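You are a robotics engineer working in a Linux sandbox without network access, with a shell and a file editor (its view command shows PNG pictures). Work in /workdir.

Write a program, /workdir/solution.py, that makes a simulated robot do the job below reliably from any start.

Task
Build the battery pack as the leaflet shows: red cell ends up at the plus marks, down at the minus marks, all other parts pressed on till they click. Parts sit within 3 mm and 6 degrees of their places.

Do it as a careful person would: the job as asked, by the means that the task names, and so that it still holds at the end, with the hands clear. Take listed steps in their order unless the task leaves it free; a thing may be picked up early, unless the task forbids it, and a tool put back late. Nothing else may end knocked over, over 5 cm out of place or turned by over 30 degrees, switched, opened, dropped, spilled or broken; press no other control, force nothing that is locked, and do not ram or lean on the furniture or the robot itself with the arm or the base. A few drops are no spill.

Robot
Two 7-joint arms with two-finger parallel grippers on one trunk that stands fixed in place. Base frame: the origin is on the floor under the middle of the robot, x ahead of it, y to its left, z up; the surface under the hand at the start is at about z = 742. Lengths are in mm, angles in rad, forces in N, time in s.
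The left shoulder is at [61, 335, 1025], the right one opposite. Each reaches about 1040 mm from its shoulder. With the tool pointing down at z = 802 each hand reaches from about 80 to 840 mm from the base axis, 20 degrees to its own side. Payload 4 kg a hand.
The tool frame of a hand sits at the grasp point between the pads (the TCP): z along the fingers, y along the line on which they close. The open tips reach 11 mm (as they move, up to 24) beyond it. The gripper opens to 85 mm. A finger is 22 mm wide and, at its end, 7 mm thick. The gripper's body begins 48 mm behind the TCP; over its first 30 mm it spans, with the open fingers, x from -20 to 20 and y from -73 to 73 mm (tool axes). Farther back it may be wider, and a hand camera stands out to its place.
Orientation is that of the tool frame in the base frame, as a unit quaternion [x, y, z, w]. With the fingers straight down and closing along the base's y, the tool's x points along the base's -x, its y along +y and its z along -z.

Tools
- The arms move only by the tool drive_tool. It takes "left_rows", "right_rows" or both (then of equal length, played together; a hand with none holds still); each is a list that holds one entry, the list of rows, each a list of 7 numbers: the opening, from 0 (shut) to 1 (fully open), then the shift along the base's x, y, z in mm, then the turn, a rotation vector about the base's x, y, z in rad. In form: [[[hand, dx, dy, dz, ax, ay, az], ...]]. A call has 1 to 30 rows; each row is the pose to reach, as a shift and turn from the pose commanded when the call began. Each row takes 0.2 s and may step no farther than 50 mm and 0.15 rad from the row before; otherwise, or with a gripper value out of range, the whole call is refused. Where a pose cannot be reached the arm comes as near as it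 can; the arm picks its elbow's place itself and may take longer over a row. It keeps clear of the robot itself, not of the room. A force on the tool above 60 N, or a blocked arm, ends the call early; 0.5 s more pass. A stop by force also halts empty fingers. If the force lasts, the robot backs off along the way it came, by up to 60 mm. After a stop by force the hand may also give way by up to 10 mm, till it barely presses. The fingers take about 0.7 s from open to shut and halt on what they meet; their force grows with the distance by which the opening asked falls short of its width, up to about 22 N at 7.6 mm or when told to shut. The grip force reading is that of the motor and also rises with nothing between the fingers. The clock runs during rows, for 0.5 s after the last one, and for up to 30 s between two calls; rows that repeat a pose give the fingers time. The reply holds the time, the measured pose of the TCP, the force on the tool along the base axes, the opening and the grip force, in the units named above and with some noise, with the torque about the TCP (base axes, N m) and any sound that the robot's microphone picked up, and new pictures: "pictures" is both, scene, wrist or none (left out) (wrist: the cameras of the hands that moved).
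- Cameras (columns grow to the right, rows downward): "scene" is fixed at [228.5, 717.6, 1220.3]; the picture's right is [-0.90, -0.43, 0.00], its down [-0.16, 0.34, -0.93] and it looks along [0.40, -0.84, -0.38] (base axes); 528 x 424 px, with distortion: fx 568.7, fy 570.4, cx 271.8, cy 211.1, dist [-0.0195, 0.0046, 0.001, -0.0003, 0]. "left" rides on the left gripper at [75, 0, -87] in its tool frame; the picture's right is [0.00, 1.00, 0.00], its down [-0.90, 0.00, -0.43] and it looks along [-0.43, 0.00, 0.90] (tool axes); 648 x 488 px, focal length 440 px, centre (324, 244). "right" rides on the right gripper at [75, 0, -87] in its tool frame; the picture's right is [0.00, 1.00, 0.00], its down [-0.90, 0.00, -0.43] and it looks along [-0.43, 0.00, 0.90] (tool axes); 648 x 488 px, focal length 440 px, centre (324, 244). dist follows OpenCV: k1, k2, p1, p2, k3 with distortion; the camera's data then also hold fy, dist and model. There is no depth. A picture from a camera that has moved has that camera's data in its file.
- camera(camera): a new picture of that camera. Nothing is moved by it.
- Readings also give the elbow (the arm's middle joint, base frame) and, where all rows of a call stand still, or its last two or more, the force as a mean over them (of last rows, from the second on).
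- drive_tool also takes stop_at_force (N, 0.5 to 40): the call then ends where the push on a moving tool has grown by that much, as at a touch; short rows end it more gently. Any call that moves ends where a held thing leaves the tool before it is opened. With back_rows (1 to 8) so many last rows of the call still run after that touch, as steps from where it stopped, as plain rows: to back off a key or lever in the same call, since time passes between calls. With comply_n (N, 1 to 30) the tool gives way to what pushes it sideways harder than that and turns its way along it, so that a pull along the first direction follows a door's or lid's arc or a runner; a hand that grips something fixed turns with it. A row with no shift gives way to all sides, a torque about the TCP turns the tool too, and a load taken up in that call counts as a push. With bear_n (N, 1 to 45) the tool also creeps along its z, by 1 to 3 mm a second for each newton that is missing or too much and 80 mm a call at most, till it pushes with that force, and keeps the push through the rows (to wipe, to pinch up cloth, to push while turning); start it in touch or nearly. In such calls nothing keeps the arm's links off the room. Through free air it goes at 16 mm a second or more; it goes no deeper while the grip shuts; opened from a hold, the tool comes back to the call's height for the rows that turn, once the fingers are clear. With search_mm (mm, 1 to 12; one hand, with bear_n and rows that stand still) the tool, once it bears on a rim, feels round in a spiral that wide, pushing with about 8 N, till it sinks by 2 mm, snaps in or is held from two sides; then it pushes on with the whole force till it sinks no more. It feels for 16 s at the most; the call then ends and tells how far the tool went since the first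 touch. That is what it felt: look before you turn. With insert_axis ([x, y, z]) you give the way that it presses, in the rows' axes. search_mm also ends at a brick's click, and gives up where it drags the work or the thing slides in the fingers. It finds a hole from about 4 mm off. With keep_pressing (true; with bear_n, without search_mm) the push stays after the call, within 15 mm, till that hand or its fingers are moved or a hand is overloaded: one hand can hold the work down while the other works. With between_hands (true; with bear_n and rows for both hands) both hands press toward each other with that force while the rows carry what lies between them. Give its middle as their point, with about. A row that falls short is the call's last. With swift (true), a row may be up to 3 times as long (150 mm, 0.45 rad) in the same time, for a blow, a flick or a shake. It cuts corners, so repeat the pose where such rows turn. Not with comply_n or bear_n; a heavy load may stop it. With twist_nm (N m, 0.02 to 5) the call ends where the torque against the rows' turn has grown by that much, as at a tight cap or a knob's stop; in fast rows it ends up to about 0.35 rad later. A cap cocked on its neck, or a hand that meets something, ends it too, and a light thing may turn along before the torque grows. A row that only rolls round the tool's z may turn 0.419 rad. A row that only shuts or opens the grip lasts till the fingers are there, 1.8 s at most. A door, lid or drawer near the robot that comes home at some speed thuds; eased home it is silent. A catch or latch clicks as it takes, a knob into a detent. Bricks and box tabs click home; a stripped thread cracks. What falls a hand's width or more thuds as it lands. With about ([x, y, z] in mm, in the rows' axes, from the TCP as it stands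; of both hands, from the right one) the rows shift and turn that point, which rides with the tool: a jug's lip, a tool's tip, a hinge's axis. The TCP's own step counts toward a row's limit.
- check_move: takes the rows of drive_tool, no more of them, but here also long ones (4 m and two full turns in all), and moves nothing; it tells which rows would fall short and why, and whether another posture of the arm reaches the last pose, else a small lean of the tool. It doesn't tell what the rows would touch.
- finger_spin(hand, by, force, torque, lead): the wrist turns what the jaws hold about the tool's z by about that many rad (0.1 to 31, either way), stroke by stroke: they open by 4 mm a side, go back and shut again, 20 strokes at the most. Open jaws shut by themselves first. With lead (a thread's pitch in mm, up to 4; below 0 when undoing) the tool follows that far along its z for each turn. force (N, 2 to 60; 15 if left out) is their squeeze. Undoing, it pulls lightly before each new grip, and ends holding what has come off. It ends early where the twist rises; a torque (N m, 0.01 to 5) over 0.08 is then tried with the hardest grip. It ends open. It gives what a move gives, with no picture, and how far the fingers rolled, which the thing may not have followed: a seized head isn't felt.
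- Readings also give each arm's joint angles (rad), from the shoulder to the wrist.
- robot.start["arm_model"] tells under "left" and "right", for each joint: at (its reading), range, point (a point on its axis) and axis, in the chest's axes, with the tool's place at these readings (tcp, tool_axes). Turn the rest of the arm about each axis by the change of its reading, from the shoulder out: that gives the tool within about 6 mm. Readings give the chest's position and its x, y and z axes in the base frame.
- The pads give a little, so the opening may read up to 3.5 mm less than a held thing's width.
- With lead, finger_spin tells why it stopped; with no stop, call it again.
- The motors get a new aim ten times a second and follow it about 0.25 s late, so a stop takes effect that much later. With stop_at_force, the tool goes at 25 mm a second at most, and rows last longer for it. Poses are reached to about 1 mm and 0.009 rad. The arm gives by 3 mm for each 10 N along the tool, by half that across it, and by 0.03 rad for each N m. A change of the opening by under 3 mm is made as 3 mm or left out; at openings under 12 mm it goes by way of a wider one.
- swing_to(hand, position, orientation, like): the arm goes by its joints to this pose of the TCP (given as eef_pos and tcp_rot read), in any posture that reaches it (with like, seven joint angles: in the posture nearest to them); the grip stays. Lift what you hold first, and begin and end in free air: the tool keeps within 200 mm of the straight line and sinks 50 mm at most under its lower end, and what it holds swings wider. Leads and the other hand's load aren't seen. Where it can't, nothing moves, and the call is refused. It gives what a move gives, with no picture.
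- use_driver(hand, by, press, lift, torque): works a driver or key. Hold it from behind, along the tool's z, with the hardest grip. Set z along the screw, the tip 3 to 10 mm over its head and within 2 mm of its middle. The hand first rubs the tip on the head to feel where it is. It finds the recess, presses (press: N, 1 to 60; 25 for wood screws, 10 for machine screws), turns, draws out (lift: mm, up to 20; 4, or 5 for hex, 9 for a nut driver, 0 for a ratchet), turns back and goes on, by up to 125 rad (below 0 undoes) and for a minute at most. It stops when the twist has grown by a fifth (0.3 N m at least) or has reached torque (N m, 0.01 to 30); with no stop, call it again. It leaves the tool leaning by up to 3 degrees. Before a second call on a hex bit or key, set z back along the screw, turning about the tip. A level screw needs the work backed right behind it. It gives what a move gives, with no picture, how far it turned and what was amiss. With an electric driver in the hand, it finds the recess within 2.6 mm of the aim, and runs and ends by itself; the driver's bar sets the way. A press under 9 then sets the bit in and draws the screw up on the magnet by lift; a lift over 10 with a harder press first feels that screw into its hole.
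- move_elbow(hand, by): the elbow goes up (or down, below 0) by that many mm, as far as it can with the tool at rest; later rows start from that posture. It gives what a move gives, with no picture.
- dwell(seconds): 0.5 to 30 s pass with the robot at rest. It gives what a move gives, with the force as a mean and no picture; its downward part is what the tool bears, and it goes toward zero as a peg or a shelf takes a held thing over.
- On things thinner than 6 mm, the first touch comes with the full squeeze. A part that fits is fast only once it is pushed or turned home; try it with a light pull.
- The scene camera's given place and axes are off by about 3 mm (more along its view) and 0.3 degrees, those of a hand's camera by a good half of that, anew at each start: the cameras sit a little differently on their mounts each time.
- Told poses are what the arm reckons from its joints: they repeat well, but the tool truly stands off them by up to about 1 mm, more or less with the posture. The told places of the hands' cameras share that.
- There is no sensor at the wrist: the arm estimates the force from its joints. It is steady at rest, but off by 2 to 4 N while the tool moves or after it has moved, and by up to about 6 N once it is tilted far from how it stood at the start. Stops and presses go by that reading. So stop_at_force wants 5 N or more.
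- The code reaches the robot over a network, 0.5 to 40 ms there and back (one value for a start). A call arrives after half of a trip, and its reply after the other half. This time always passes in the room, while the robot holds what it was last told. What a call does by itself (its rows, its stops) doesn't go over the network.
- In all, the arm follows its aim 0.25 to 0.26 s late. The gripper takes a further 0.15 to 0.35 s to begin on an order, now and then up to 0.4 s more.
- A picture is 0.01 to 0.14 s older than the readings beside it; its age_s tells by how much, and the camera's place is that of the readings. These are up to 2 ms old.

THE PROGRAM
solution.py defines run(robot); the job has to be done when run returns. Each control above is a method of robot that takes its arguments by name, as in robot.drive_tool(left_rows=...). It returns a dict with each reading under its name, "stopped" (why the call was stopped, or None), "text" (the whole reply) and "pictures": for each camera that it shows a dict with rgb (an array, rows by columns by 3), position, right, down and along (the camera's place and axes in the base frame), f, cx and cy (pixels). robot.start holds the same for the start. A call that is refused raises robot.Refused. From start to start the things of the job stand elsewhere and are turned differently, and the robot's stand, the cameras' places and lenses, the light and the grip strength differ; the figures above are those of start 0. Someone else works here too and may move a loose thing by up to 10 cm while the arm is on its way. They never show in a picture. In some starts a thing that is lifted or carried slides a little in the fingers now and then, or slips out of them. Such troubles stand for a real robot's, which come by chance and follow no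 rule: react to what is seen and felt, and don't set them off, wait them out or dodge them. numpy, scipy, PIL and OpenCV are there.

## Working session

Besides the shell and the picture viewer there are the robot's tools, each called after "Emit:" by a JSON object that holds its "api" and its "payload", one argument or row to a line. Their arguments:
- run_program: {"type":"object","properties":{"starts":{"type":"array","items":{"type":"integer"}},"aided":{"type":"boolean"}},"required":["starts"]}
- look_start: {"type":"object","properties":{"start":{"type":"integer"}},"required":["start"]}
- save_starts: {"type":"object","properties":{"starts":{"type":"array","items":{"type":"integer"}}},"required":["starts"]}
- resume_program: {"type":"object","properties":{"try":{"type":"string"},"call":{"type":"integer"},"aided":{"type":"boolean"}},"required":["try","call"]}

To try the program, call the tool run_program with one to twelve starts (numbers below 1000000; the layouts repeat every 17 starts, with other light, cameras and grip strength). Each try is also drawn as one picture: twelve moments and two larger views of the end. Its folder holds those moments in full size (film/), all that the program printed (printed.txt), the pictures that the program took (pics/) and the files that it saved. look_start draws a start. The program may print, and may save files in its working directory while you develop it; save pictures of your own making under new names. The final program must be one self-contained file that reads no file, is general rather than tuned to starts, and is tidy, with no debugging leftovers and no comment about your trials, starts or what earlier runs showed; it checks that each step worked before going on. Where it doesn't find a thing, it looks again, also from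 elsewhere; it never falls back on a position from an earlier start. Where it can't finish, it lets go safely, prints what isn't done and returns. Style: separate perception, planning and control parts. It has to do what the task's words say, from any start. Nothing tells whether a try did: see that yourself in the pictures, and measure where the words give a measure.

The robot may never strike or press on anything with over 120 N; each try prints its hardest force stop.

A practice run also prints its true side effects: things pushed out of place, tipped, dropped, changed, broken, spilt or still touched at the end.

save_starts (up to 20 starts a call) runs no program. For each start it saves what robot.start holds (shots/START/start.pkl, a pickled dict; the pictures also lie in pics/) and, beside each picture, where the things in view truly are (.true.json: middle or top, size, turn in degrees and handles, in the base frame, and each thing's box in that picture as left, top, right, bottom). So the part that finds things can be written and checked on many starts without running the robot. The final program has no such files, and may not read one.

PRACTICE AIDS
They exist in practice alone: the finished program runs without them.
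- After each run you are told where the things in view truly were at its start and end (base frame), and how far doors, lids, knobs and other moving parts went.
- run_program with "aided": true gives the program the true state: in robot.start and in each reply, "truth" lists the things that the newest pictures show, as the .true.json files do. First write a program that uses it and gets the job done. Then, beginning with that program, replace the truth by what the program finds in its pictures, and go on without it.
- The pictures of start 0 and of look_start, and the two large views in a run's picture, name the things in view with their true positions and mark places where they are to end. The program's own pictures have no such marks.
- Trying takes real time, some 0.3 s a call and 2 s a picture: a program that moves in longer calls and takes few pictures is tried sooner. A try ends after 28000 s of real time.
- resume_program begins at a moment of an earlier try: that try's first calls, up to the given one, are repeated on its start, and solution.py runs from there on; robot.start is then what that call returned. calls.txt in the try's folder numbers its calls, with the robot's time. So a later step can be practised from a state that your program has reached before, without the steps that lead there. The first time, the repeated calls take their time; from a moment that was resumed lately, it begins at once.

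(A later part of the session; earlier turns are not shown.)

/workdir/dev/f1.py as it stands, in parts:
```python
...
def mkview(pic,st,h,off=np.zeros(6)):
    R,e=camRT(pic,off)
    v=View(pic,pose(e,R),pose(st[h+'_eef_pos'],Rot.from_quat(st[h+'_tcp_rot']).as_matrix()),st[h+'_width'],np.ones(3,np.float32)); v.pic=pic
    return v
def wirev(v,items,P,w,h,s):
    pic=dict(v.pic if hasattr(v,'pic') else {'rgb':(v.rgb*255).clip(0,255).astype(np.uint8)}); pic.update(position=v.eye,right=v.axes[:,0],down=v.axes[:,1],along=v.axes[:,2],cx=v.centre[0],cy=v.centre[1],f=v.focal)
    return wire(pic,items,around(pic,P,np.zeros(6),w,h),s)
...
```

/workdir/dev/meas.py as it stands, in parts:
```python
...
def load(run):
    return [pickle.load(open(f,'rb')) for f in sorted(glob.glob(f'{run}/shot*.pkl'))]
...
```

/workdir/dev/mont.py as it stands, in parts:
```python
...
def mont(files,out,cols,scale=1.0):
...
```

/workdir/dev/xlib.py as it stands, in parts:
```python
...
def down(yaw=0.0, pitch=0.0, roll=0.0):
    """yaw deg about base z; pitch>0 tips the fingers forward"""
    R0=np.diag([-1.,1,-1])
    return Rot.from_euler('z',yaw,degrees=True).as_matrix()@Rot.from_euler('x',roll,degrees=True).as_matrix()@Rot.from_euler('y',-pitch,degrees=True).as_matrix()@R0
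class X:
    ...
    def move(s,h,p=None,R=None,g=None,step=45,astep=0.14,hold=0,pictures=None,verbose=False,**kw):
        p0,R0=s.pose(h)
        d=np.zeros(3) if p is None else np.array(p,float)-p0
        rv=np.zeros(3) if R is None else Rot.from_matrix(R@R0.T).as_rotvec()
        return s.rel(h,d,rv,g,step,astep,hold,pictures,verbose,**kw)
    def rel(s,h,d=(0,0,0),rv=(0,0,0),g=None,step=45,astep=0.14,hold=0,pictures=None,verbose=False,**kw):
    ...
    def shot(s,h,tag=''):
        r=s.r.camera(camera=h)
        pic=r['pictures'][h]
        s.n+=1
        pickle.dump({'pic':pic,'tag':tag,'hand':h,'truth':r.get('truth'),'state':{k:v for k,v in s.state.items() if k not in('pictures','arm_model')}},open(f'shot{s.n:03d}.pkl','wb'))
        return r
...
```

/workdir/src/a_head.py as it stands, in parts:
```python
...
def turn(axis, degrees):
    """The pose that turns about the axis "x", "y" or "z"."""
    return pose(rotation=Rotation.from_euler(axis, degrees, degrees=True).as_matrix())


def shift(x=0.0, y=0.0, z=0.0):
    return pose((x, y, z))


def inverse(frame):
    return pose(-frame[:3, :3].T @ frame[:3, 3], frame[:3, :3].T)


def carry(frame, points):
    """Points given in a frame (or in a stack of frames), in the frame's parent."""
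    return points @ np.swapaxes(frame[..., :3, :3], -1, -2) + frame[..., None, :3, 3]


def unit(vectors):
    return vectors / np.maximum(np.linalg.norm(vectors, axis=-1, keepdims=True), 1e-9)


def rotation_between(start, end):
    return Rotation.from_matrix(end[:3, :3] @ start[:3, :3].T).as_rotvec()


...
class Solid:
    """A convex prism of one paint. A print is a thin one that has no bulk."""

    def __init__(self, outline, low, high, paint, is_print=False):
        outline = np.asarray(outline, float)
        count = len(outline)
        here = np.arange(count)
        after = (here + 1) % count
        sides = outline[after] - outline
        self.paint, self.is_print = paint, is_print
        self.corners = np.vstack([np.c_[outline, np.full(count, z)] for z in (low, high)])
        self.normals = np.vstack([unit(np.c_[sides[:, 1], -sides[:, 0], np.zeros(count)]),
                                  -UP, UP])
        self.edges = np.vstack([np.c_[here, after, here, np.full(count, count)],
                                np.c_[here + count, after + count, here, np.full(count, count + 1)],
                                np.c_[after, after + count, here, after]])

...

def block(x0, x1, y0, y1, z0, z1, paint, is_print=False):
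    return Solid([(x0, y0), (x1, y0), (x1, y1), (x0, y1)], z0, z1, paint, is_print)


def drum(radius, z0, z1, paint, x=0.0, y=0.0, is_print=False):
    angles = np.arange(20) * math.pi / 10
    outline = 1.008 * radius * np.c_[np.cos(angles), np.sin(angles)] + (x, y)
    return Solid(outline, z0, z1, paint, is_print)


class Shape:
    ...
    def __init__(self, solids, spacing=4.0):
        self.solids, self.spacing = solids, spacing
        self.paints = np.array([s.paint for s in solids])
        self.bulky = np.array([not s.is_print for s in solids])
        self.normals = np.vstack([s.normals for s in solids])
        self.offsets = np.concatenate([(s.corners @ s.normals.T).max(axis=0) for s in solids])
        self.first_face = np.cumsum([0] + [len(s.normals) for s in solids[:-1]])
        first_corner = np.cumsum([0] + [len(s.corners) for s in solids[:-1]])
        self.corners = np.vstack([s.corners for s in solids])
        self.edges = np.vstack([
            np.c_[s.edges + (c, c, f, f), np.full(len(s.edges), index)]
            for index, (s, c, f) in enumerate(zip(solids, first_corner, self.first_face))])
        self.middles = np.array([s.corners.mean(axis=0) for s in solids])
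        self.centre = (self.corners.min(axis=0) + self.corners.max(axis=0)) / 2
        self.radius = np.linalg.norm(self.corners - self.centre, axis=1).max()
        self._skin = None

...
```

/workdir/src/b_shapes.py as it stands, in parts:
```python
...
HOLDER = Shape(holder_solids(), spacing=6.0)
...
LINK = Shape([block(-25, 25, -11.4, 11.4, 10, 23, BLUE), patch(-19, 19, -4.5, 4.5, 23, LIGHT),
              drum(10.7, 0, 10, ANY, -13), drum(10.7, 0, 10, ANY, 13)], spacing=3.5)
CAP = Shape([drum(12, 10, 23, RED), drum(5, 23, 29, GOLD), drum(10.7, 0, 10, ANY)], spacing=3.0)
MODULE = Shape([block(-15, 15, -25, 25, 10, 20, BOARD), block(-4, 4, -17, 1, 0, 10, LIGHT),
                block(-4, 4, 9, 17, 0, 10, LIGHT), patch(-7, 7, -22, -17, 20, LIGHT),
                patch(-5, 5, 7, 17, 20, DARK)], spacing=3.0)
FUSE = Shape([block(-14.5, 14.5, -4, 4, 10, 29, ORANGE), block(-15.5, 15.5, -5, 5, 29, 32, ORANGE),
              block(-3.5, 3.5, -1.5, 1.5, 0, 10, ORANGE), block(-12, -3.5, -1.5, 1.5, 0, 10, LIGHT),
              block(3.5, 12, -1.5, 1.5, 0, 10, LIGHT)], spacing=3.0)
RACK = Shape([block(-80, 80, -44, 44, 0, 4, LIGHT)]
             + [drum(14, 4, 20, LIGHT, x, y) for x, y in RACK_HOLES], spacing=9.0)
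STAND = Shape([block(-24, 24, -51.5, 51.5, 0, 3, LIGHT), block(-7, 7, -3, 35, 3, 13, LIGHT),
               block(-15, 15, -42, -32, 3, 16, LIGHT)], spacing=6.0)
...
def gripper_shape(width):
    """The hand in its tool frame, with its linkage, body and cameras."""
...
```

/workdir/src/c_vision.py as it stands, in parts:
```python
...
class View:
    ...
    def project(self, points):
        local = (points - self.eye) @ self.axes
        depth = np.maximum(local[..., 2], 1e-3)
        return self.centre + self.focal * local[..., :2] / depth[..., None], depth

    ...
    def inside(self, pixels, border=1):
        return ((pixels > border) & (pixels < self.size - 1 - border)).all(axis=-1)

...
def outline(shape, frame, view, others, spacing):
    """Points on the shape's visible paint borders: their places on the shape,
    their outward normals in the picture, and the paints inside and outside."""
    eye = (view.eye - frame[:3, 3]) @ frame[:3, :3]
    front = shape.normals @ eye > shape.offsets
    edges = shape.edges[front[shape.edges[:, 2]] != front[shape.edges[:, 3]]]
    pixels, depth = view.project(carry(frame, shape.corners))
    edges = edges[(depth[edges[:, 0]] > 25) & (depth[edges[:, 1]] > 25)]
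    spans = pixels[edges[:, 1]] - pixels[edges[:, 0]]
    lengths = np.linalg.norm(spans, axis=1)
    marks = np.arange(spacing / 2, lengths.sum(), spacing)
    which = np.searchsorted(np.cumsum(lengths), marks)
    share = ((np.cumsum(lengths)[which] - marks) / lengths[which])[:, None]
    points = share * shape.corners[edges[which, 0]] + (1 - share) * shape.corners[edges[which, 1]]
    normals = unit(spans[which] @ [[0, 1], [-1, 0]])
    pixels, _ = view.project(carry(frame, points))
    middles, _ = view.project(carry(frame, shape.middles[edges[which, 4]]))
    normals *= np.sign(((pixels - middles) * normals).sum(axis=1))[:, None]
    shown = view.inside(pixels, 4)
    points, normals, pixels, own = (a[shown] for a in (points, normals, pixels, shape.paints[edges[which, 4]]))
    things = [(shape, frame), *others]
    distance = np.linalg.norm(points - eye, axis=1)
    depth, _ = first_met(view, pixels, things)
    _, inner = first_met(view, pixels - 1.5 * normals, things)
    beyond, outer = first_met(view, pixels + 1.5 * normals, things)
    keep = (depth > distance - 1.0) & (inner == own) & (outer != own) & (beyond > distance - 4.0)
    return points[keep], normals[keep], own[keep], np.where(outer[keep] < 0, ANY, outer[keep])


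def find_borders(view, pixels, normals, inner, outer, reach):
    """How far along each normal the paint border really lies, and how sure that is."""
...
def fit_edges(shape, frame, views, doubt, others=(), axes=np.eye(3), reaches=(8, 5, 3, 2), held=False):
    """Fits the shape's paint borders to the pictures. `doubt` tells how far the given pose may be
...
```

View /workdir/dev/m1.png

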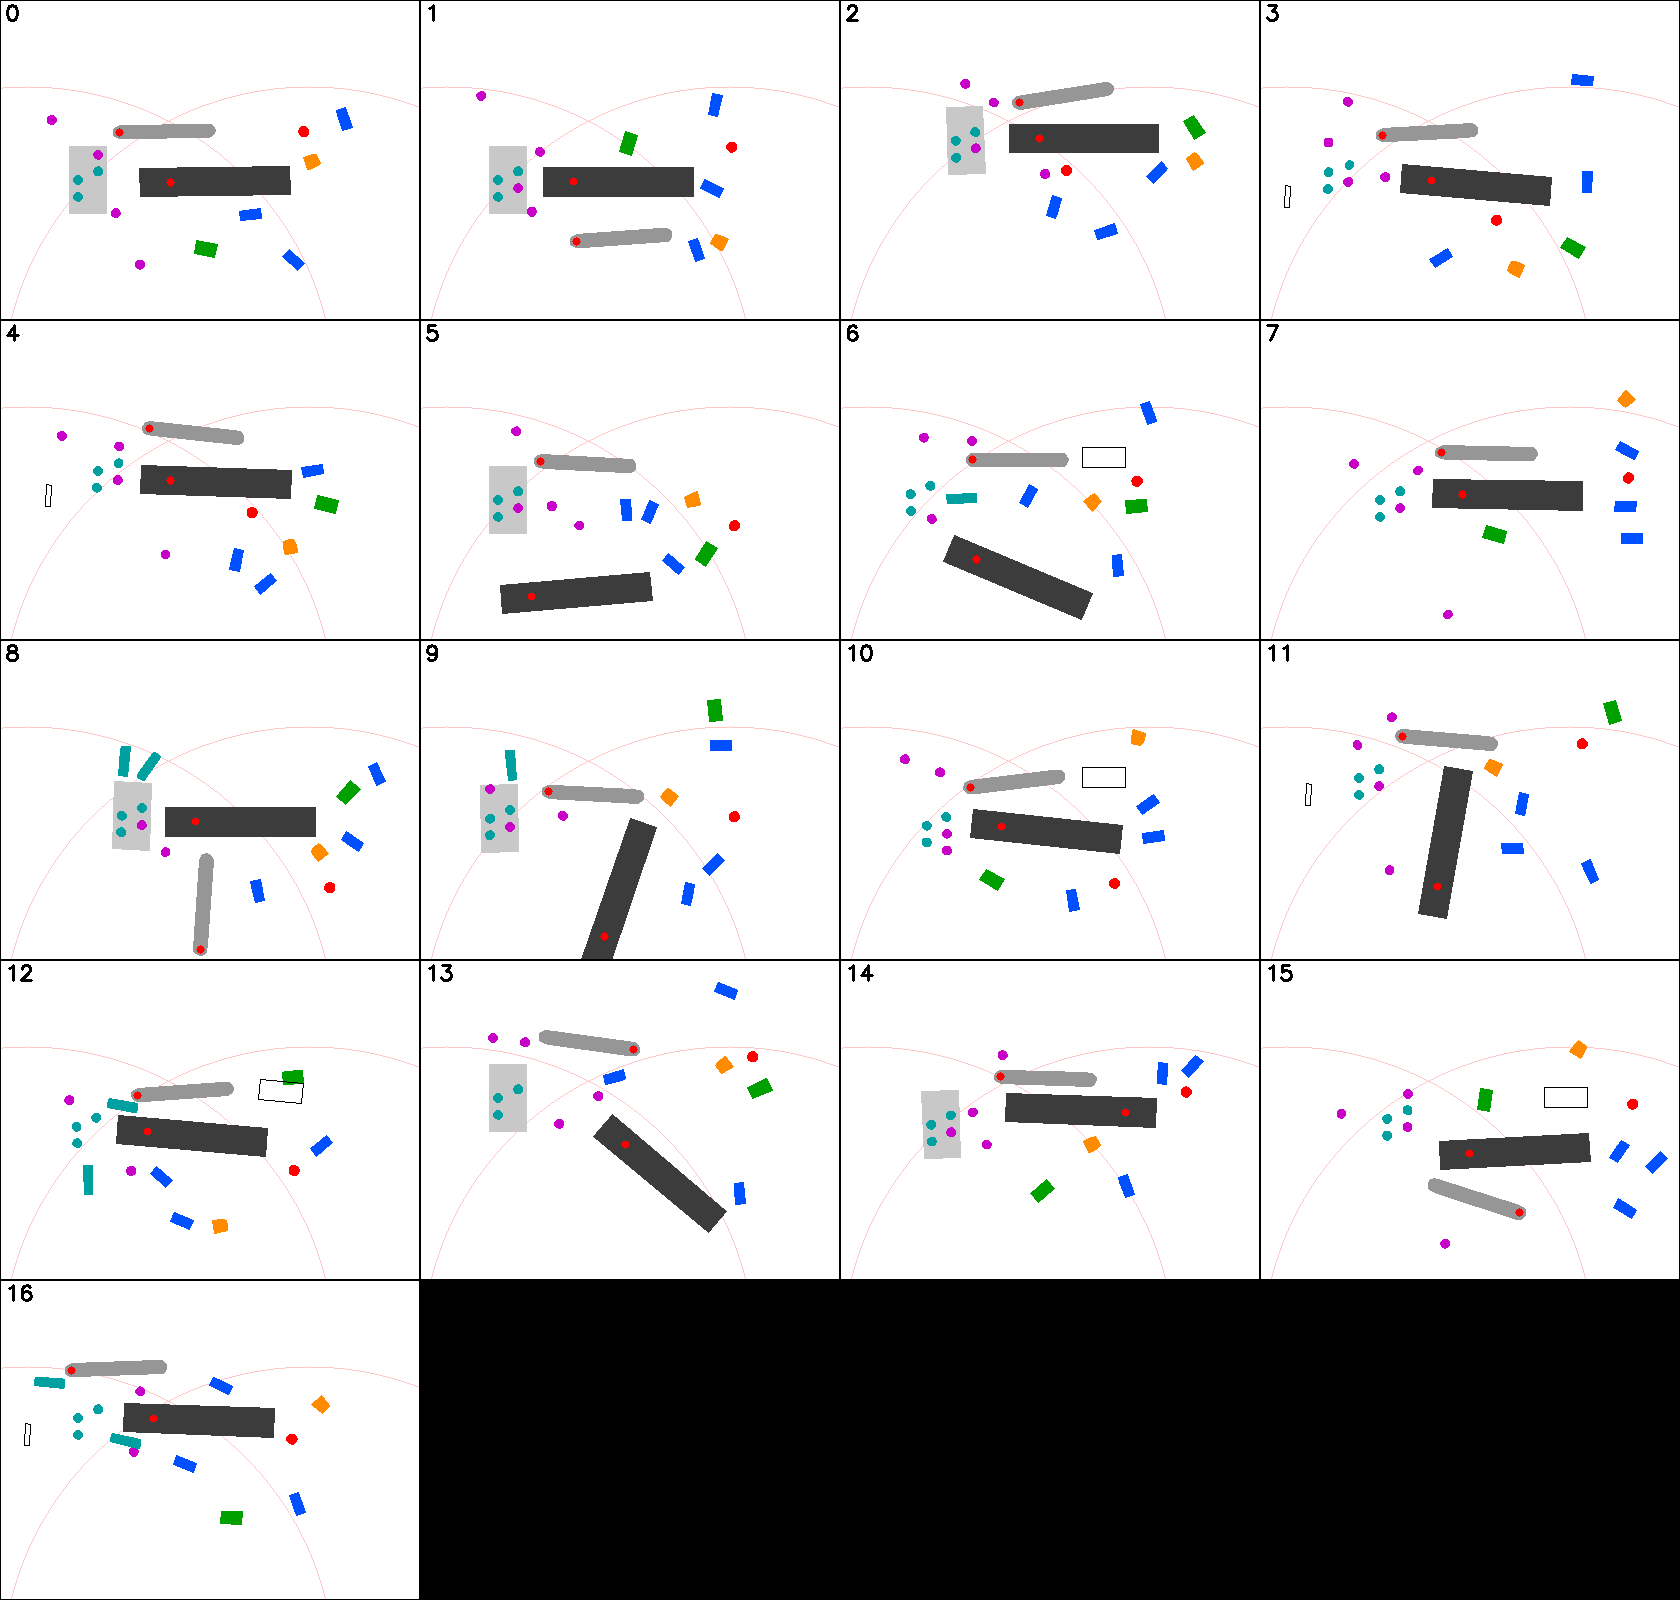

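```bash
cd /workdir && cat > solution.py <<'EOF'
import sys; sys.path.insert(0,'/workdir/dev')
from xlib import *
O=np.array([568.7,-109.7,742.]); YB=-89.15
def B(x,y=0,z=0): return O+Rot.from_euler('z',YB,degrees=True).apply([x,y,z])
def run(robot):
    x=X(robot)
    def show(tag,h):
        s=x.state; print(tag,s[h+'_eef_pos'],s[h+'_contact_force'],s[h+'_moment'],s[h+'_width'],s['stopped'],[l for l in s['text'].split('\n') if 'ound' in l or 'lick' in l or 'search' in l],s['time_s'])
    x.move('right',[400,-350,1050],down(-90))
    h='left'
    x.move(h,[500,150,950],down(90))
    cells=[((494,126,777),-78,0),((371,68,775),-26,1.5),((633,167,781),26,0),((716,278,777),78,3.0),((533,215,781),-52,0),((573,215,781),0,0),((593,167,781),52,0)]
    for k,(c,sx,err) in enumerate(cells):
        c=np.array(c,float); R=down(90)
        x.move(h,c+[0,0,120],R,g=0.45)
        x.move(h,c+[0,0,35],R); x.rel(h,g=0.0); x.rel(h,hold=1); show('grip',h)
        x.move(h,c+[0,0,150],R)
        R=down(YB+180)
        x.move(h,B(sx+err,0,74+60),R); x.move(h,B(sx+err,0,74+25),R); show('above',h)
        if k<2: x.shot(h,'cell above')
        x.rel(h,[0,0,-30],step=4,stop_at_force=6,verbose=k<2); show('touch',h)
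        if x.state[h+'_eef_pos'][2]>742+74+3:
            x.rel(h,hold=1,bear_n=15,search_mm=4,verbose=True); show('search',h)
        x.rel(h,[0,0,-12],step=2,stop_at_force=25,verbose=k<2); show('press',h)
        x.rel(h,g=0.45,hold=1); show('open',h)
        x.rel(h,[0,0,60])
    x.shot(h,'cells')
EOF
```

```text
(no output)
```

Emit:
{"api": "run_program", "payload": {
  "starts": [0],
  "aided": true
}}

```text
start 0: the program ran to its end; ended at 169 s after 87 calls; force stops 0; side effects: none; picture: runs/009_start0/film.png
truly, at the start (base frame, mm): battery pack base middle [569.0, -111.0, 783.0], turned -89.0 degrees; teal battery cell middle [371.0, 68.0, 775.0], turned 99.0 degrees; teal battery cell middle [494.0, 126.0, 777.0], turned 106.0 degrees; teal battery cell middle [593.0, 167.0, 781.0], turned -90.0 degrees; teal battery cell middle [633.0, 167.0, 781.0], turned -90.0 degrees; teal battery cell middle [533.0, 215.0, 781.0], turned -90.0 degrees; teal battery cell middle [573.0, 215.0, 781.0], turned -90.0 degrees; teal battery cell middle [716.0, 278.0, 777.0], turned -76.0 degrees; upper cell holder middle [688.0, 10.0, 751.0], turned -89.0 degrees; blue cell link middle [718.0, -418.0, 753.0], turned 19.0 degrees; blue cell link middle [382.0, -297.0, 751.0], turned 46.0 degrees; blue cell link middle [490.0, -195.0, 753.0], turned 97.0 degrees; red terminal cap middle [688.0, -322.0, 756.0], turned 62.0 degrees; green protection module middle [408.0, -89.0, 750.0], turned 169.0 degrees; orange blade fuse middle [617.0, -342.0, 747.0], turned -160.0 degrees; cell rack middle [573.0, 191.0, 752.0], turned 0.0 degrees
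truly, at the end (base frame, mm): battery pack base middle [543.0, -123.0, 783.0], turned -97.0 degrees; teal battery cell middle [546.0, -96.0, 782.0], turned 94.0 degrees; teal battery cell middle [553.0, -45.0, 782.0], turned 94.0 degrees; teal battery cell middle [644.0, 212.0, 756.0], turned -45.0 degrees; teal battery cell middle [541.0, -148.0, 782.0], turned -86.0 degrees; teal battery cell middle [531.0, 214.0, 781.0], turned -90.0 degrees; teal battery cell middle [588.0, -113.0, 782.0], turned -87.0 degrees; teal battery cell middle [605.0, -220.0, 753.0], turned -98.0 degrees; upper cell holder middle [688.0, 10.0, 751.0], turned -89.0 degrees; blue cell link middle [718.0, -418.0, 753.0], turned 19.0 degrees; blue cell link middle [382.0, -297.0, 751.0], turned 46.0 degrees; blue cell link middle [487.0, -194.0, 753.0], turned 90.0 degrees; red terminal cap middle [688.0, -322.0, 756.0], turned 62.0 degrees; green protection module middle [408.0, -89.0, 750.0], turned 169.0 degrees; orange blade fuse middle [617.0, -342.0, 747.0], turned -160.0 degrees; fuse stand middle [673.0, -227.0, 750.0], turned 0.0 degrees
tcp_rot: [0.712, -0.702, 0.004, 0.002]
left_contact_force: [-1.3, 1.2, 6.1]
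left_mean force: [-0.36, 0.72, 5.61]
left_moment: [-0.21, -0.09, 0.15]
left_width: 21.2
left_grasp_force: 21.7
left_joint angles: [0.749, 1.056, 0.122, 0.777, -0.113, 1.306, 0.895]
left_elbow: [332.1, 83.9, 1231.0]
right_eef_pos: [399.9, -350.3, 1050.1]
right_tcp_rot: [0.708, 0.706, -0.002, 0.0]
right_contact_force: [-0.5, -0.2, -1.2]
right_mean force: [-0.43, -0.03, -1.2]
right_moment: [-0.05, -0.08, -0.05]
right_width: 85.2
right_grasp_force: 0.0
right_joint angles: [-0.445, 0.112, -0.429, 1.74, 0.051, 1.302, 1.573]
right_elbow: [96.8, -354.0, 1443.0]
left joints allow a turn about the tool's z of: [2.443, -4.189]
the left tool went since the first touch: [-1.1, -0.4, 0.0]
chest position: [0.1, 0.0, 1024.7]
chest axes: [[1.0, 0.0, 0.0001], [0.0, 1.0, 0.0], [-0.0001, 0.0, 1.0]]
search [568.5, -110.1, 841.6] [-1.3, 1.2, 6.1] [-0.21, -0.09, 0.15] 21.2 None [] 149.3
press [571.4, -111.5, 841.2] [-1.1, 2.5, 19.3] [-0.26, 0.03, 0.02] 21.2 None [] 151.0
open [571.7, -111.3, 841.3] [-1.6, 3.2, -1.9] [-0.62, -0.32, 0.05] 38.0 None [] 152.8
grip [592.7, 167.1, 815.0] [-0.9, 1.5, -0.5] [-0.27, -0.15, 0.07] 21.2 None [] 158.6
-- left [ 3.00e-01 -1.00e-01  1.16e+02] [-0.003  0.     0.003] {} 
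 time_s: 159.8
left_eef_pos: [593.2, 166.9, 931.7]
left_tcp_rot: [0.709, -0.705, 0.002, -0.003]
left_contact_force: [-1.3, 1.8, -0.8]
left_moment: [-0.34, -0.24, 0.03]
left_width: 0.0
left_grasp_force: 16.7
left_joint angles: [0.351, 0.672, 0.099, 1.267, -0.063, 1.199, 1.316]
left_elbow: [308.0, 245.1, 1354.0]
right_eef_pos: [400.1, -350.2, 1049.9]
right_tcp_rot: [0.708, 0.706, -0.002, 0.0]
right_contact_force: [1.0, 0.7, -1.1]
right_moment: [-0.18, 0.18, -0.01]
right_width: 85.2
right_grasp_force: 0.1
right_joint angles: [-0.445, 0.112, -0.429, 1.74, 0.051, 1.302, 1.573]
right_elbow: [97.9, -354.0, 1442.9]
left joints allow a turn about the tool's z of: [2.443, -5.061]
chest position: [0.2, 0.0, 1024.7]
chest axes: [[1.0, 0.0, 0.0], [0.0, 1.0, 0.0], [0.0, 0.0, 1.0]]
stopped in row 3 (left hand): the held thing left the tool; the commanded pose is now the measured one
above [570.4, -161.1, 840.1] [-1.2, 1.3, 0.0] [-0.45, -0.32, 0.04] 0.0 None [] 163.0
touch [569.9, -160.8, 810.1] [-1.7, 1.8, -2.4] [-0.44, -0.26, 0.08] 0.0 None [] 165.2
press [570.2, -161.0, 798.8] [-0.1, 2.0, -1.6] [-0.46, -0.07, 0.07] 0.0 None [] 166.9
open [572.1, -160.0, 802.5] [2.0, 1.4, 2.5] [-0.33, -0.14, -0.08] 37.6 None [] 168.4
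```

```bash
cd /workdir && grep -E "^(grip|above|touch|search|press|open|stopped)|went since|ound" runs/009_start0/printed.txt | cut -c1-200
```

```text
grip [494.4, 125.6, 811.5] [-0.7, 1.5, -2.1] [-0.34, -0.14, -0.05] 21.2 None [] 10.4
above [567.4, -31.4, 840.4] [-0.7, 1.6, -3.2] [-0.31, -0.21, 0.01] 21.2 None [] 14.1
stopped in row 8 (left hand): the force on the tool changed by as much as was asked; the commanded pose now lies on the row's line, as far along as the tool got
touch [567.3, -31.4, 816.5] [-0.8, -0.2, -0.2] [-0.23, -0.21, 0.08] 21.2 stopped in row 8 (left hand): the force on the tool changed by as much as was asked; the commanded pose now lies on the row's l
press [567.6, -31.7, 816.2] [-4.2, 3.0, 16.6] [-0.13, 0.09, 0.12] 21.2 None [] 18.2
open [567.4, -31.6, 816.4] [-0.6, 0.9, -0.2] [-0.27, -0.22, 0.09] 38.0 None [] 20.4
grip [370.3, 67.5, 809.9] [-1.9, 1.8, -1.5] [-0.48, -0.37, -0.01] 20.8 None [] 26.3
above [568.9, -84.6, 840.9] [-2.6, 1.4, -2.2] [-0.36, -0.34, 0.02] 20.8 None [] 30.2
stopped in row 5 (left hand): the force on the tool changed by as much as was asked; the commanded pose now lies on the row's line, as far along as the tool got
touch [568.4, -84.3, 833.1] [-0.8, 1.4, -1.7] [-0.31, -0.15, 0.05] 20.8 stopped in row 5 (left hand): the force on the tool changed by as much as was asked; the commanded pose now lies on the row's li
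the left tool went since the first touch: [0.2, 0.4, -16.6]
stopped in row 2 (left hand): it sank and bears again, or is held from two sides; the commanded pose is now the measured one
search [568.9, -84.3, 816.8] [-3.4, 2.6, -0.3] [-0.56, -0.62, 0.11] 20.8 stopped in row 2 (left hand): it sank and bears again, or is held from two sides; the commanded pose is now the measured one []
press [569.1, -84.5, 816.5] [-8.1, 6.7, 15.9] [-0.4, -0.41, 0.13] 20.8 None [] 36.6
open [568.9, -84.4, 816.8] [-2.4, 1.5, -1.1] [-0.44, -0.57, 0.11] 38.0 None [] 38.8
grip [632.8, 167.3, 814.7] [-1.9, 2.1, -1.5] [-0.47, -0.36, 0.13] 21.2 None [] 44.4
above [568.5, -136.5, 841.6] [-1.2, 1.3, -3.5] [-0.44, -0.27, 0.0] 21.2 None [] 49.8
stopped in row 5 (left hand): the force on the tool changed by as much as was asked; the commanded pose now lies on the row's line, as far along as the tool got
touch [568.9, -136.2, 831.9] [-1.7, 0.6, -2.0] [-0.11, -0.37, 0.07] 21.2 stopped in row 5 (left hand): the force on the tool changed by as much as was asked; the commanded pose now lies on the row's l
the left tool went since the first touch: [-3.2, 1.6, -1.4]
search [565.5, -134.3, 814.2] [-7.7, 2.7, 5.4] [-0.18, -0.16, 0.04] 20.8 None [] 69.4
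press [565.4, -135.3, 813.7] [-12.1, 5.4, 20.5] [-0.14, -0.04, 0.01] 20.8 None [] 71.2
open [565.6, -134.8, 812.0] [-0.7, 1.8, -1.1] [-0.43, -0.14, 0.13] 38.0 None [] 73.7
grip [715.8, 278.1, 812.6] [-0.8, 0.4, -1.2] [-0.21, -0.36, 0.06] 20.8 None [] 80.3
above [567.8, -189.0, 840.8] [-1.8, 1.5, -1.4] [-0.37, -0.29, 0.08] 20.8 None [] 87.3
stopped in row 5 (left hand): the force on the tool changed by as much as was asked; the commanded pose now lies on the row's line, as far along as the tool got
touch [568.5, -189.6, 835.4] [-0.1, 0.8, -1.2] [-0.19, 0.05, 0.01] 20.8 stopped in row 5 (left hand): the force on the tool changed by as much as was asked; the commanded pose now lies on the row's li
the left tool went since the first touch: [-10.6, -13.5, -6.5]
search [557.9, -203.0, 828.7] [-1.7, 2.3, -2.9] [-0.43, -0.45, 0.05] 20.8 None [] 94.4
press [557.6, -204.0, 817.6] [-1.9, 2.9, -0.3] [-0.53, -0.37, 0.12] 20.8 None [] 96.1
open [558.1, -203.2, 816.1] [-1.0, 4.4, -0.7] [-0.36, -0.36, 0.11] 37.6 None [] 97.4
grip [536.1, 215.0, 822.1] [-1.5, 0.8, 10.4] [-0.28, -0.35, 0.34] 46.4 None [] 109.8
stopped in row 3 (left hand): the held thing left the tool; the commanded pose is now the measured one
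above [567.9, -57.7, 841.8] [-1.1, 2.2, 0.0] [-0.55, -0.2, 0.1] 0.0 None [] 113.4
stopped in row 3 (left hand): the force on the tool changed by as much as was asked; the commanded pose now lies on the row's line, as far along as the tool got
touch [568.3, -57.5, 840.7] [-1.1, 2.1, -0.2] [-0.44, -0.22, 0.02] 0.0 stopped in row 3 (left hand): the force on the tool changed by as much as was asked; the commanded pose now lies on the row's lin
the left tool went since the first touch: [1.7, -0.3, -5.2]
stopped in row 2 (left hand): it sank and bears again, or is held from two sides; the commanded pose is now the measured one
search [570.4, -58.5, 835.1] [-2.4, 1.7, 1.1] [-0.38, -0.42, 0.07] 0.0 stopped in row 2 (left hand): it sank and bears again, or is held from two sides; the commanded pose is now the measured one [] 1
press [573.1, -60.3, 835.0] [-1.2, 2.6, 15.0] [-0.38, -0.08, 0.01] 0.0 None [] 118.7
open [573.4, -60.6, 835.2] [1.9, 0.2, -1.6] [-0.41, -0.2, 0.01] 38.0 None [] 121.0
grip [573.1, 215.3, 816.0] [-1.4, 1.3, -0.9] [-0.23, -0.23, 0.0] 21.2 None [] 127.0
above [569.1, -109.3, 841.6] [-0.6, 1.3, -1.0] [-0.46, -0.23, 0.1] 21.2 None [] 131.0
stopped in row 3 (left hand): the force on the tool changed by as much as was asked; the commanded pose now lies on the row's line, as far along as the tool got
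touch [569.6, -110.0, 841.3] [0.1, 2.0, -0.1] [-0.45, -0.18, 0.1] 21.2 stopped in row 3 (left hand): the force on the tool changed by as much as was asked; the commanded pose now lies on the row's lin
the left tool went since the first touch: [-1.1, -0.4, 0.0]
search [568.5, -110.1, 841.6] [-1.3, 1.2, 6.1] [-0.21, -0.09, 0.15] 21.2 None [] 149.3
press [571.4, -111.5, 841.2] [-1.1, 2.5, 19.3] [-0.26, 0.03, 0.02] 21.2 None [] 151.0
open [571.7, -111.3, 841.3] [-1.6, 3.2, -1.9] [-0.62, -0.32, 0.05] 38.0 None [] 152.8
grip [592.7, 167.1, 815.0] [-0.9, 1.5, -0.5] [-0.27, -0.15, 0.07] 21.2 None [] 158.6
stopped in row 3 (left hand): the held thing left the tool; the commanded pose is now the measured one
above [570.4, -161.1, 840.1] [-1.2, 1.3, 0.0] [-0.45, -0.32, 0.04] 0.0 None [] 163.0
touch [569.9, -160.8, 810.1] [-1.7, 1.8, -2.4] [-0.44, -0.26, 0.08] 0.0 None [] 165.2
press [570.2, -161.0, 798.8] [-0.1, 2.0, -1.6] [-0.46, -0.07, 0.07] 0.0 None [] 166.9
open [572.1, -160.0, 802.5] [2.0, 1.4, 2.5] [-0.33, -0.14, -0.08] 37.6 None [] 168.4
```

View /workdir/runs/009_start0/film.png

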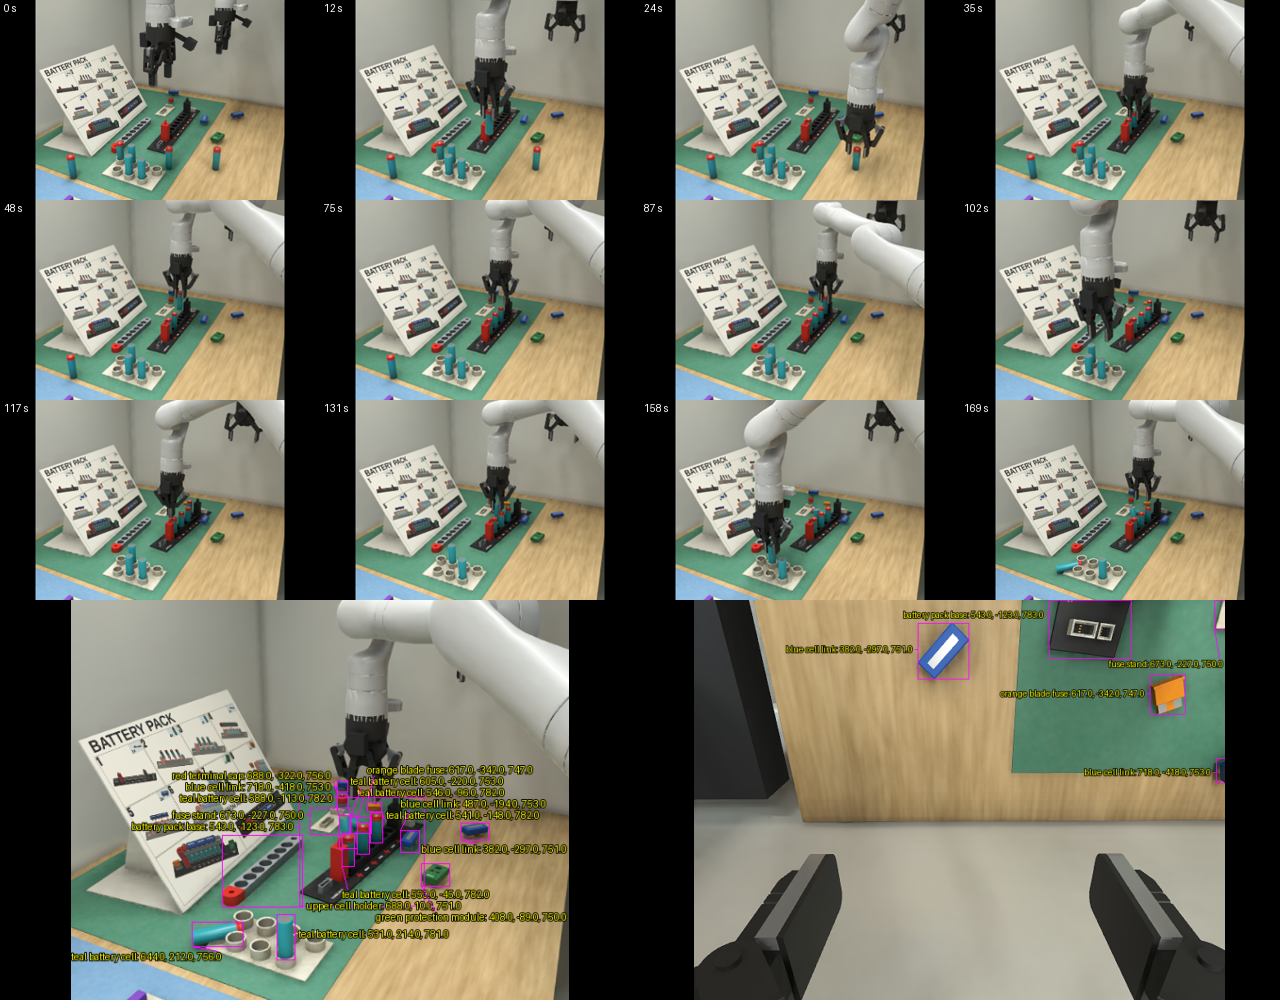

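```bash
cd /workdir
cat > dev/o5.py <<'EOF'
from f1 import *
import col
S=load('runs/004_start0'); off=np.load('dev/ba0.npy')[7:13]
def tp(name,near):
    best=None
    for s in S:
        for t in s['truth'] or []:
            if t['name']==name and np.linalg.norm(np.array(t['centre'][:2])-near)<40: best=t
    return best
which=sys.argv[1]
cfg={'module':(MODULE,'green protection module',(408,-89),(14,15),shift(0,0,-10)),'link':(LINK,'blue cell link',(490,-195),(16,),shift(0,0,-11.5)),'fuse':(FUSE,'orange blade fuse',(617,-342),(17,18),shift(0,0,-16)),
'cap':(CAP,'red terminal cap',(688,-322),(19,),shift(0,0,-14.5)),'stand':(STAND,'fuse stand',(673,-227),(20,),shift(0,0,-8)),'holder':(HOLDER,'upper cell holder',(688,10),(21,),shift(0,0,-9)),'rack':(RACK,'cell rack',(573,191),(22,),shift(0,0,-10))}
ims=[]
for w in which.split(','):
    sh,name,near,idx,o=cfg[w]; t=tp(name,near); print(t)
    T=shift(*t['centre'])@turn('z',t['yaw'])@turn('x',t['tilt'])@o
    vs=[mkview(S[i]['pic'],S[i]['state'],S[i]['hand'],off if S[i]['hand']=='right' else np.zeros(6)) for i in idx]
    T2,f,n=fit_edges(sh,T,vs,[2,2,.5,.01,.01,.05])
    print(w,(inverse(T)@T2)[:3,3].round(2),rotation_between(T,T2).round(3),f,n)
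    for v in vs:
        c=carry(T2,sh.centre[None])[0]; size=int(min(480,2.3*sh.radius*v.focal/np.linalg.norm(c-v.eye)))
        ims.append(wirev(v,[(sh,T2)],c,size,size,640/size))
mont(ims,'dev/m1.png',3)
EOF
python dev/o5.py module,link,fuse,cap
```

```text
{'name': 'green protection module', 'centre': [408.0, -89.0, 750.0], 'size': [30.0, 50.0, 20.0], 'yaw': 169.0, 'tilt': 0, 'foot_top_z': [740.0, 760.0]}
module [ 0.44 -0.05 -1.63] [0.004 0.007 0.005] 0.7046594107537143 1491.9112226240084
{'name': 'blue cell link', 'centre': [490.0, -195.0, 753.0], 'size': [50.0, 23.0, 23.0], 'yaw': 97.0, 'tilt': 0, 'foot_top_z': [742.0, 765.0]}
link [-0.64  0.36 -0.03] [ 0.    -0.    -0.003] 0.581818181818182 44.164853154561534
{'name': 'orange blade fuse', 'centre': [617.0, -342.0, 747.0], 'size': [31.0, 10.0, 32.0], 'yaw': -160.0, 'tilt': 88, 'foot_top_z': [741.0, 753.0]}
fuse [-0.59 -0.69  0.4 ] [-0.002  0.002  0.008] 0.7056352956056025 984.2713722068728
{'name': 'red terminal cap', 'centre': [688.0, -322.0, 756.0], 'size': [24.0, 24.0, 29.0], 'yaw': 62.0, 'tilt': 0, 'foot_top_z': [742.0, 771.0]}
cap [ 0.73  1.09 -0.31] [-0.001 -0.001  0.007] 0.7704551434852708 426.0
```

View /workdir/dev/m1.png

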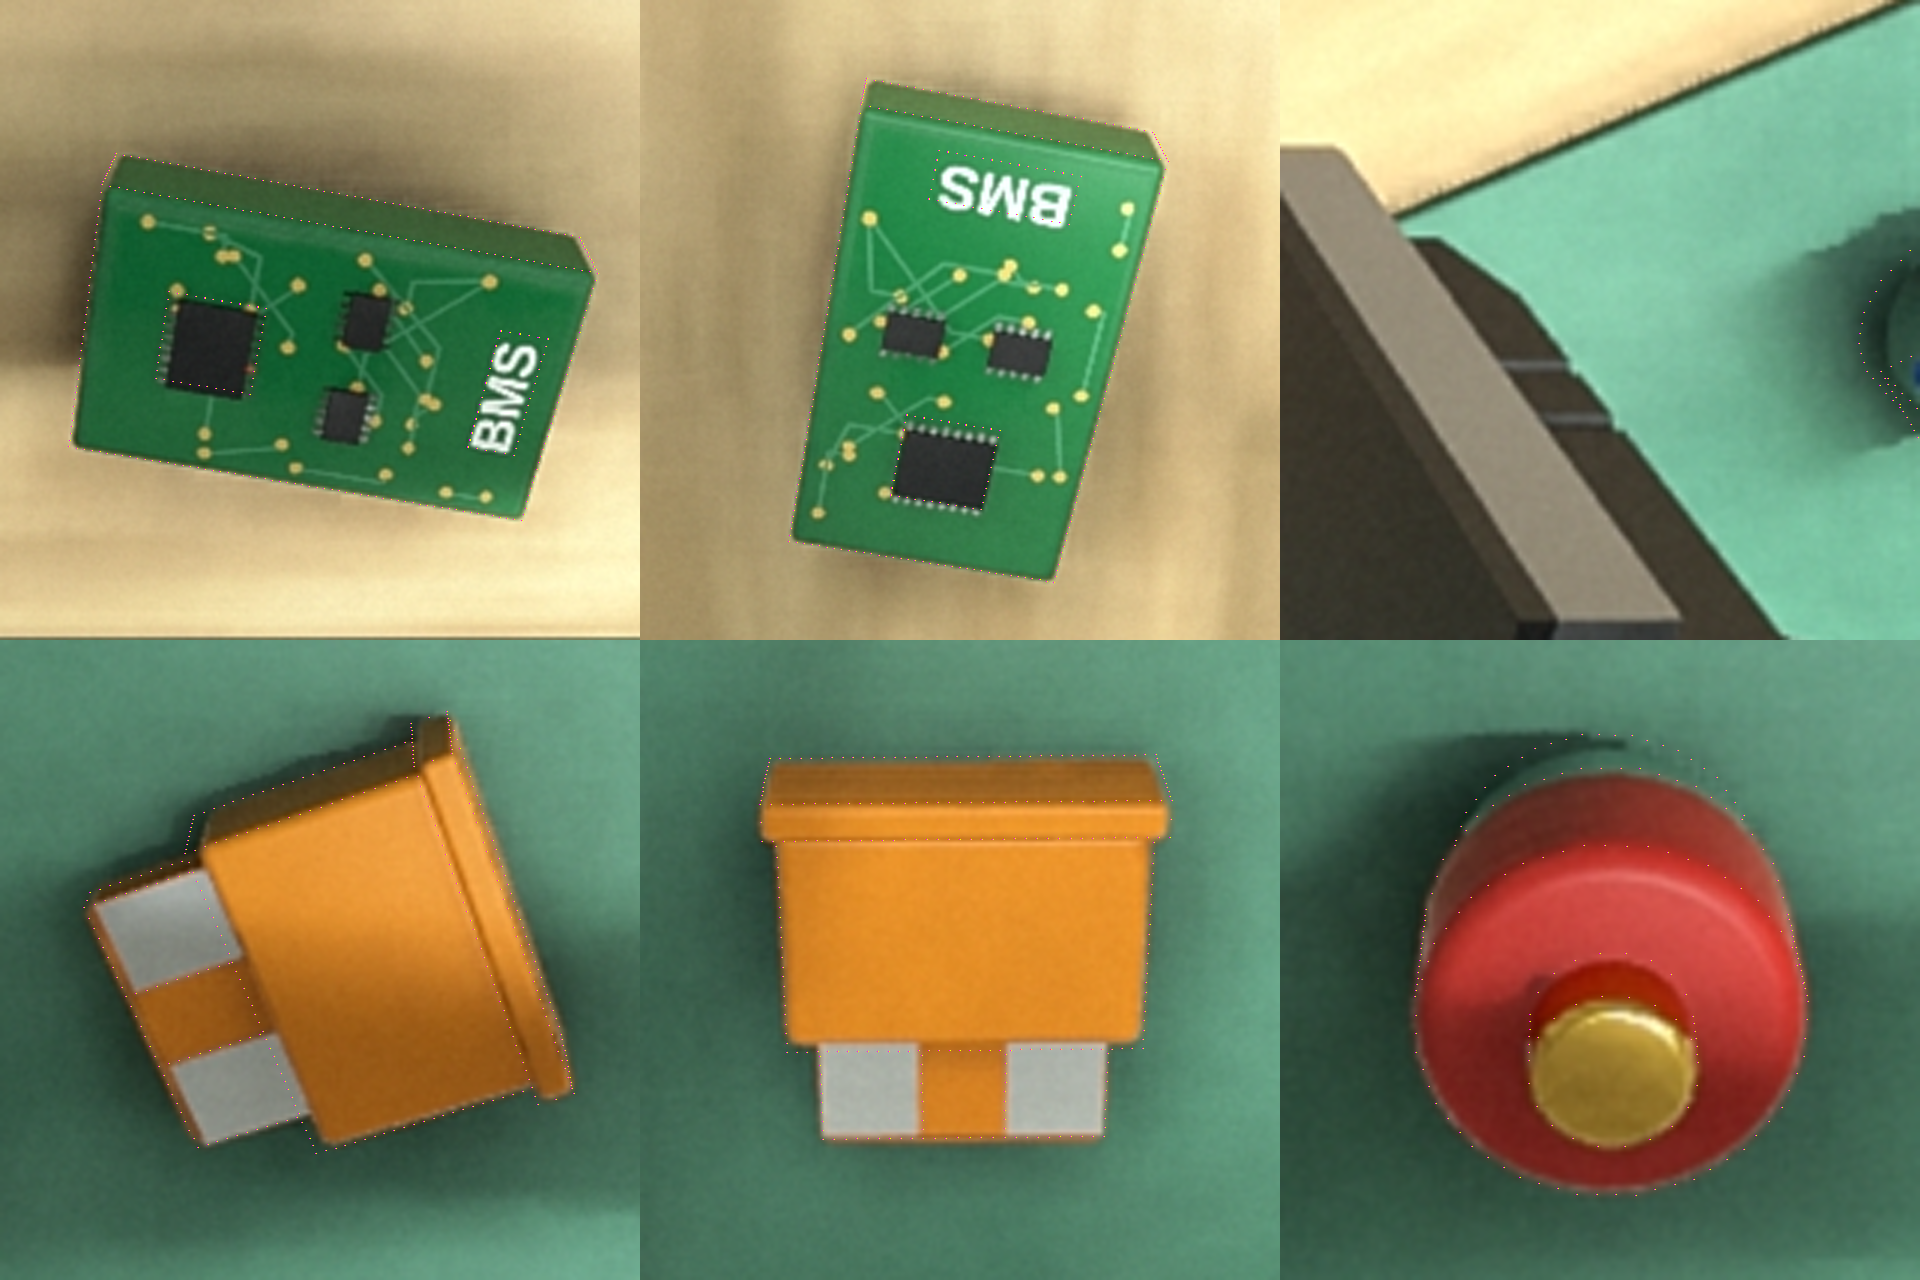

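```bash
cd /workdir && python - <<'EOF'
import re
p='src/a_head.py'; s=open(p).read()
s=s.replace('''    """A convex prism of one paint. A print is a thin one that has no bulk."""

    def __init__(self, outline, low, high, paint, is_print=False):''','''    """A convex prism of one paint, with rounded edges. A print is a thin one that has no bulk."""

    def __init__(self, outline, low, high, paint, rounding=0.0, is_print=False):''')
s=s.replace("self.paint, self.is_print = paint, is_print","self.paint, self.rounding, self.is_print = paint, rounding, is_print")
s=s.replace('''def block(x0, x1, y0, y1, z0, z1, paint, is_print=False):
    return Solid([(x0, y0), (x1, y0), (x1, y1), (x0, y1)], z0, z1, paint, is_print)''','''def block(x0, x1, y0, y1, z0, z1, paint, **finish):
    return Solid([(x0, y0), (x1, y0), (x1, y1), (x0, y1)], z0, z1, paint, **finish)''')
s=s.replace("def drum(radius, z0, z1, paint, x=0.0, y=0.0, is_print=False):","def drum(radius, z0, z1, paint, x=0.0, y=0.0, **finish):")
s=s.replace("return Solid(outline, z0, z1, paint, is_print)","return Solid(outline, z0, z1, paint, **finish)")
s=s.replace("        self.bulky =","        self.roundings = np.array([s.rounding for s in solids])\n        self.bulky =")
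open(p,'w').write(s)
p='src/c_vision.py'; s=open(p).read()
s=s.replace('''    shown = view.inside(pixels, 4)
    points, normals, pixels, own = (a[shown] for a in (points, normals, pixels, shape.paints[edges[which, 4]]))
''','''    shown = view.inside(pixels, 4)
    points, normals, pixels, edges = (a[shown] for a in (points, normals, pixels, edges[which]))
    own = shape.paints[edges[:, 4]]
''')
s=s.replace('''    return points[keep], normals[keep], own[keep]''','''    first, second = shape.normals[edges[:, 2]], shape.normals[edges[:, 3]]
    mitre = (first + second) / (1 + (first * second).sum(axis=1))[:, None]
    grazing = unit(np.cross(np.cross(first, second), points - eye))
    grazing *= np.sign((grazing * mitre).sum(axis=1))[:, None]
    points = points + shape.roundings[edges[:, 4], None] * (grazing - mitre)
    return points[keep], normals[keep], own[keep]''')
open(p,'w').write(s)
EOF
cat > dev/cal.py <<'EOF'
# joint fit of shape parameters and poses to edge pictures
from f1 import *
from scipy.optimize import least_squares
def matches(shape,T,v,reach,held=False,others=()):
    hand=[] if held is None else [(gripper_shape(v.width),v.tool)]
    P,N,I,O=outline(shape,T,v,[*others,*hand],2.0)
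    px,_=v.project(carry(T,P))
    k=np.ones(len(P),bool) if held is not False else ~v.hidden[tuple(px.round().astype(int).T[::-1])]
    off,sure=find_borders(v,px[k],N[k],I[k],O[k],reach)
    return P[k],N[k],px[k],off,sure,I[k],O[k]
def resid_img(v,shape,T,c,size,s,held=False,others=(),gain=5):
    P,N,px,off,sure,I,O=matches(shape,T,v,3,held,others)
    w,h=size if hasattr(size,'__len__') else (size,size)
    u=v.project(c)[0]; x0=int(np.clip(u[0]-w/2,0,648-w)); y0=int(np.clip(u[1]-h/2,0,488-h))
    im=cv2.resize(np.ascontiguousarray((v.rgb[y0:y0+h,x0:x0+w,::-1]*255).clip(0,255).astype(np.uint8)),None,fx=s,fy=s,interpolation=cv2.INTER_CUBIC)
    f=lambda p:tuple(int(round(x)) for x in (p+0.5-[x0,y0])*s-0.5)
    for p,n,o,su in zip(px,N,off,sure):
        if su>0.3: cv2.line(im,f(p),f(p+n*o*gain),(255,0,255) if o>0 else (0,255,255),1)
        cv2.circle(im,f(p),1,(255,255,255) if su>0.3 else (0,0,0),-1)
    return im
EOF
sed -i 's/^LINK = .*/LINK = Shape([block(-25, 25, -11.4, 11.4, 10, 23, BLUE, rounding=1.0), patch(-19, 19, -4.5, 4.5, 23, LIGHT),/; s/^CAP = .*/CAP = Shape([drum(12, 10, 23, RED, rounding=1.0), drum(5, 23, 29, GOLD, rounding=0.7), drum(10.7, 0, 10, ANY)], spacing=3.0)/; s/block(-15, 15, -25, 25, 10, 20, BOARD)/block(-15, 15, -25, 25, 10, 20, BOARD, rounding=1.0)/; s/10, 29, ORANGE)/10, 29, ORANGE, rounding=1.0)/; s/29, 32, ORANGE)/29, 32, ORANGE, rounding=0.8)/' src/b_shapes.py
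sed -i "s/'blue cell link',(490,-195)/'blue cell link',(382,-297)/; s/from f1 import/from cal import/; s/ims.append(wirev(v,\[(sh,T2)\],c,size,size,640\/size))/ims.append(resid_img(v,sh,T2,c,size,560\/size))/" dev/o5.py
python dev/o5.py module,link,fuse,cap
```

```text
{'name': 'green protection module', 'centre': [408.0, -89.0, 750.0], 'size': [30.0, 50.0, 20.0], 'yaw': 169.0, 'tilt': 0, 'foot_top_z': [740.0, 760.0]}
module [ 0.32 -0.12 -1.09] [-0.004  0.006  0.003] 0.6674310638530491 1496.9459474303048
{'name': 'blue cell link', 'centre': [382.0, -297.0, 751.0], 'size': [50.0, 23.0, 23.0], 'yaw': 46.0, 'tilt': 0, 'foot_top_z': [740.0, 763.0]}
link [ 0.38  0.3  -1.54] [-0.01   0.001 -0.011] 0.6144741881404306 864.0712929927982
{'name': 'orange blade fuse', 'centre': [617.0, -342.0, 747.0], 'size': [31.0, 10.0, 32.0], 'yaw': -160.0, 'tilt': 88, 'foot_top_z': [741.0, 753.0]}
fuse [-0.57 -0.52  0.47] [ 0.005 -0.     0.011] 0.8037689715338666 983.3570526673338
{'name': 'red terminal cap', 'centre': [688.0, -322.0, 756.0], 'size': [24.0, 24.0, 29.0], 'yaw': 62.0, 'tilt': 0, 'foot_top_z': [742.0, 771.0]}
cap [ 0.68  1.17 -0.04] [0.    0.004 0.003] 0.8230047524276047 428.0
```

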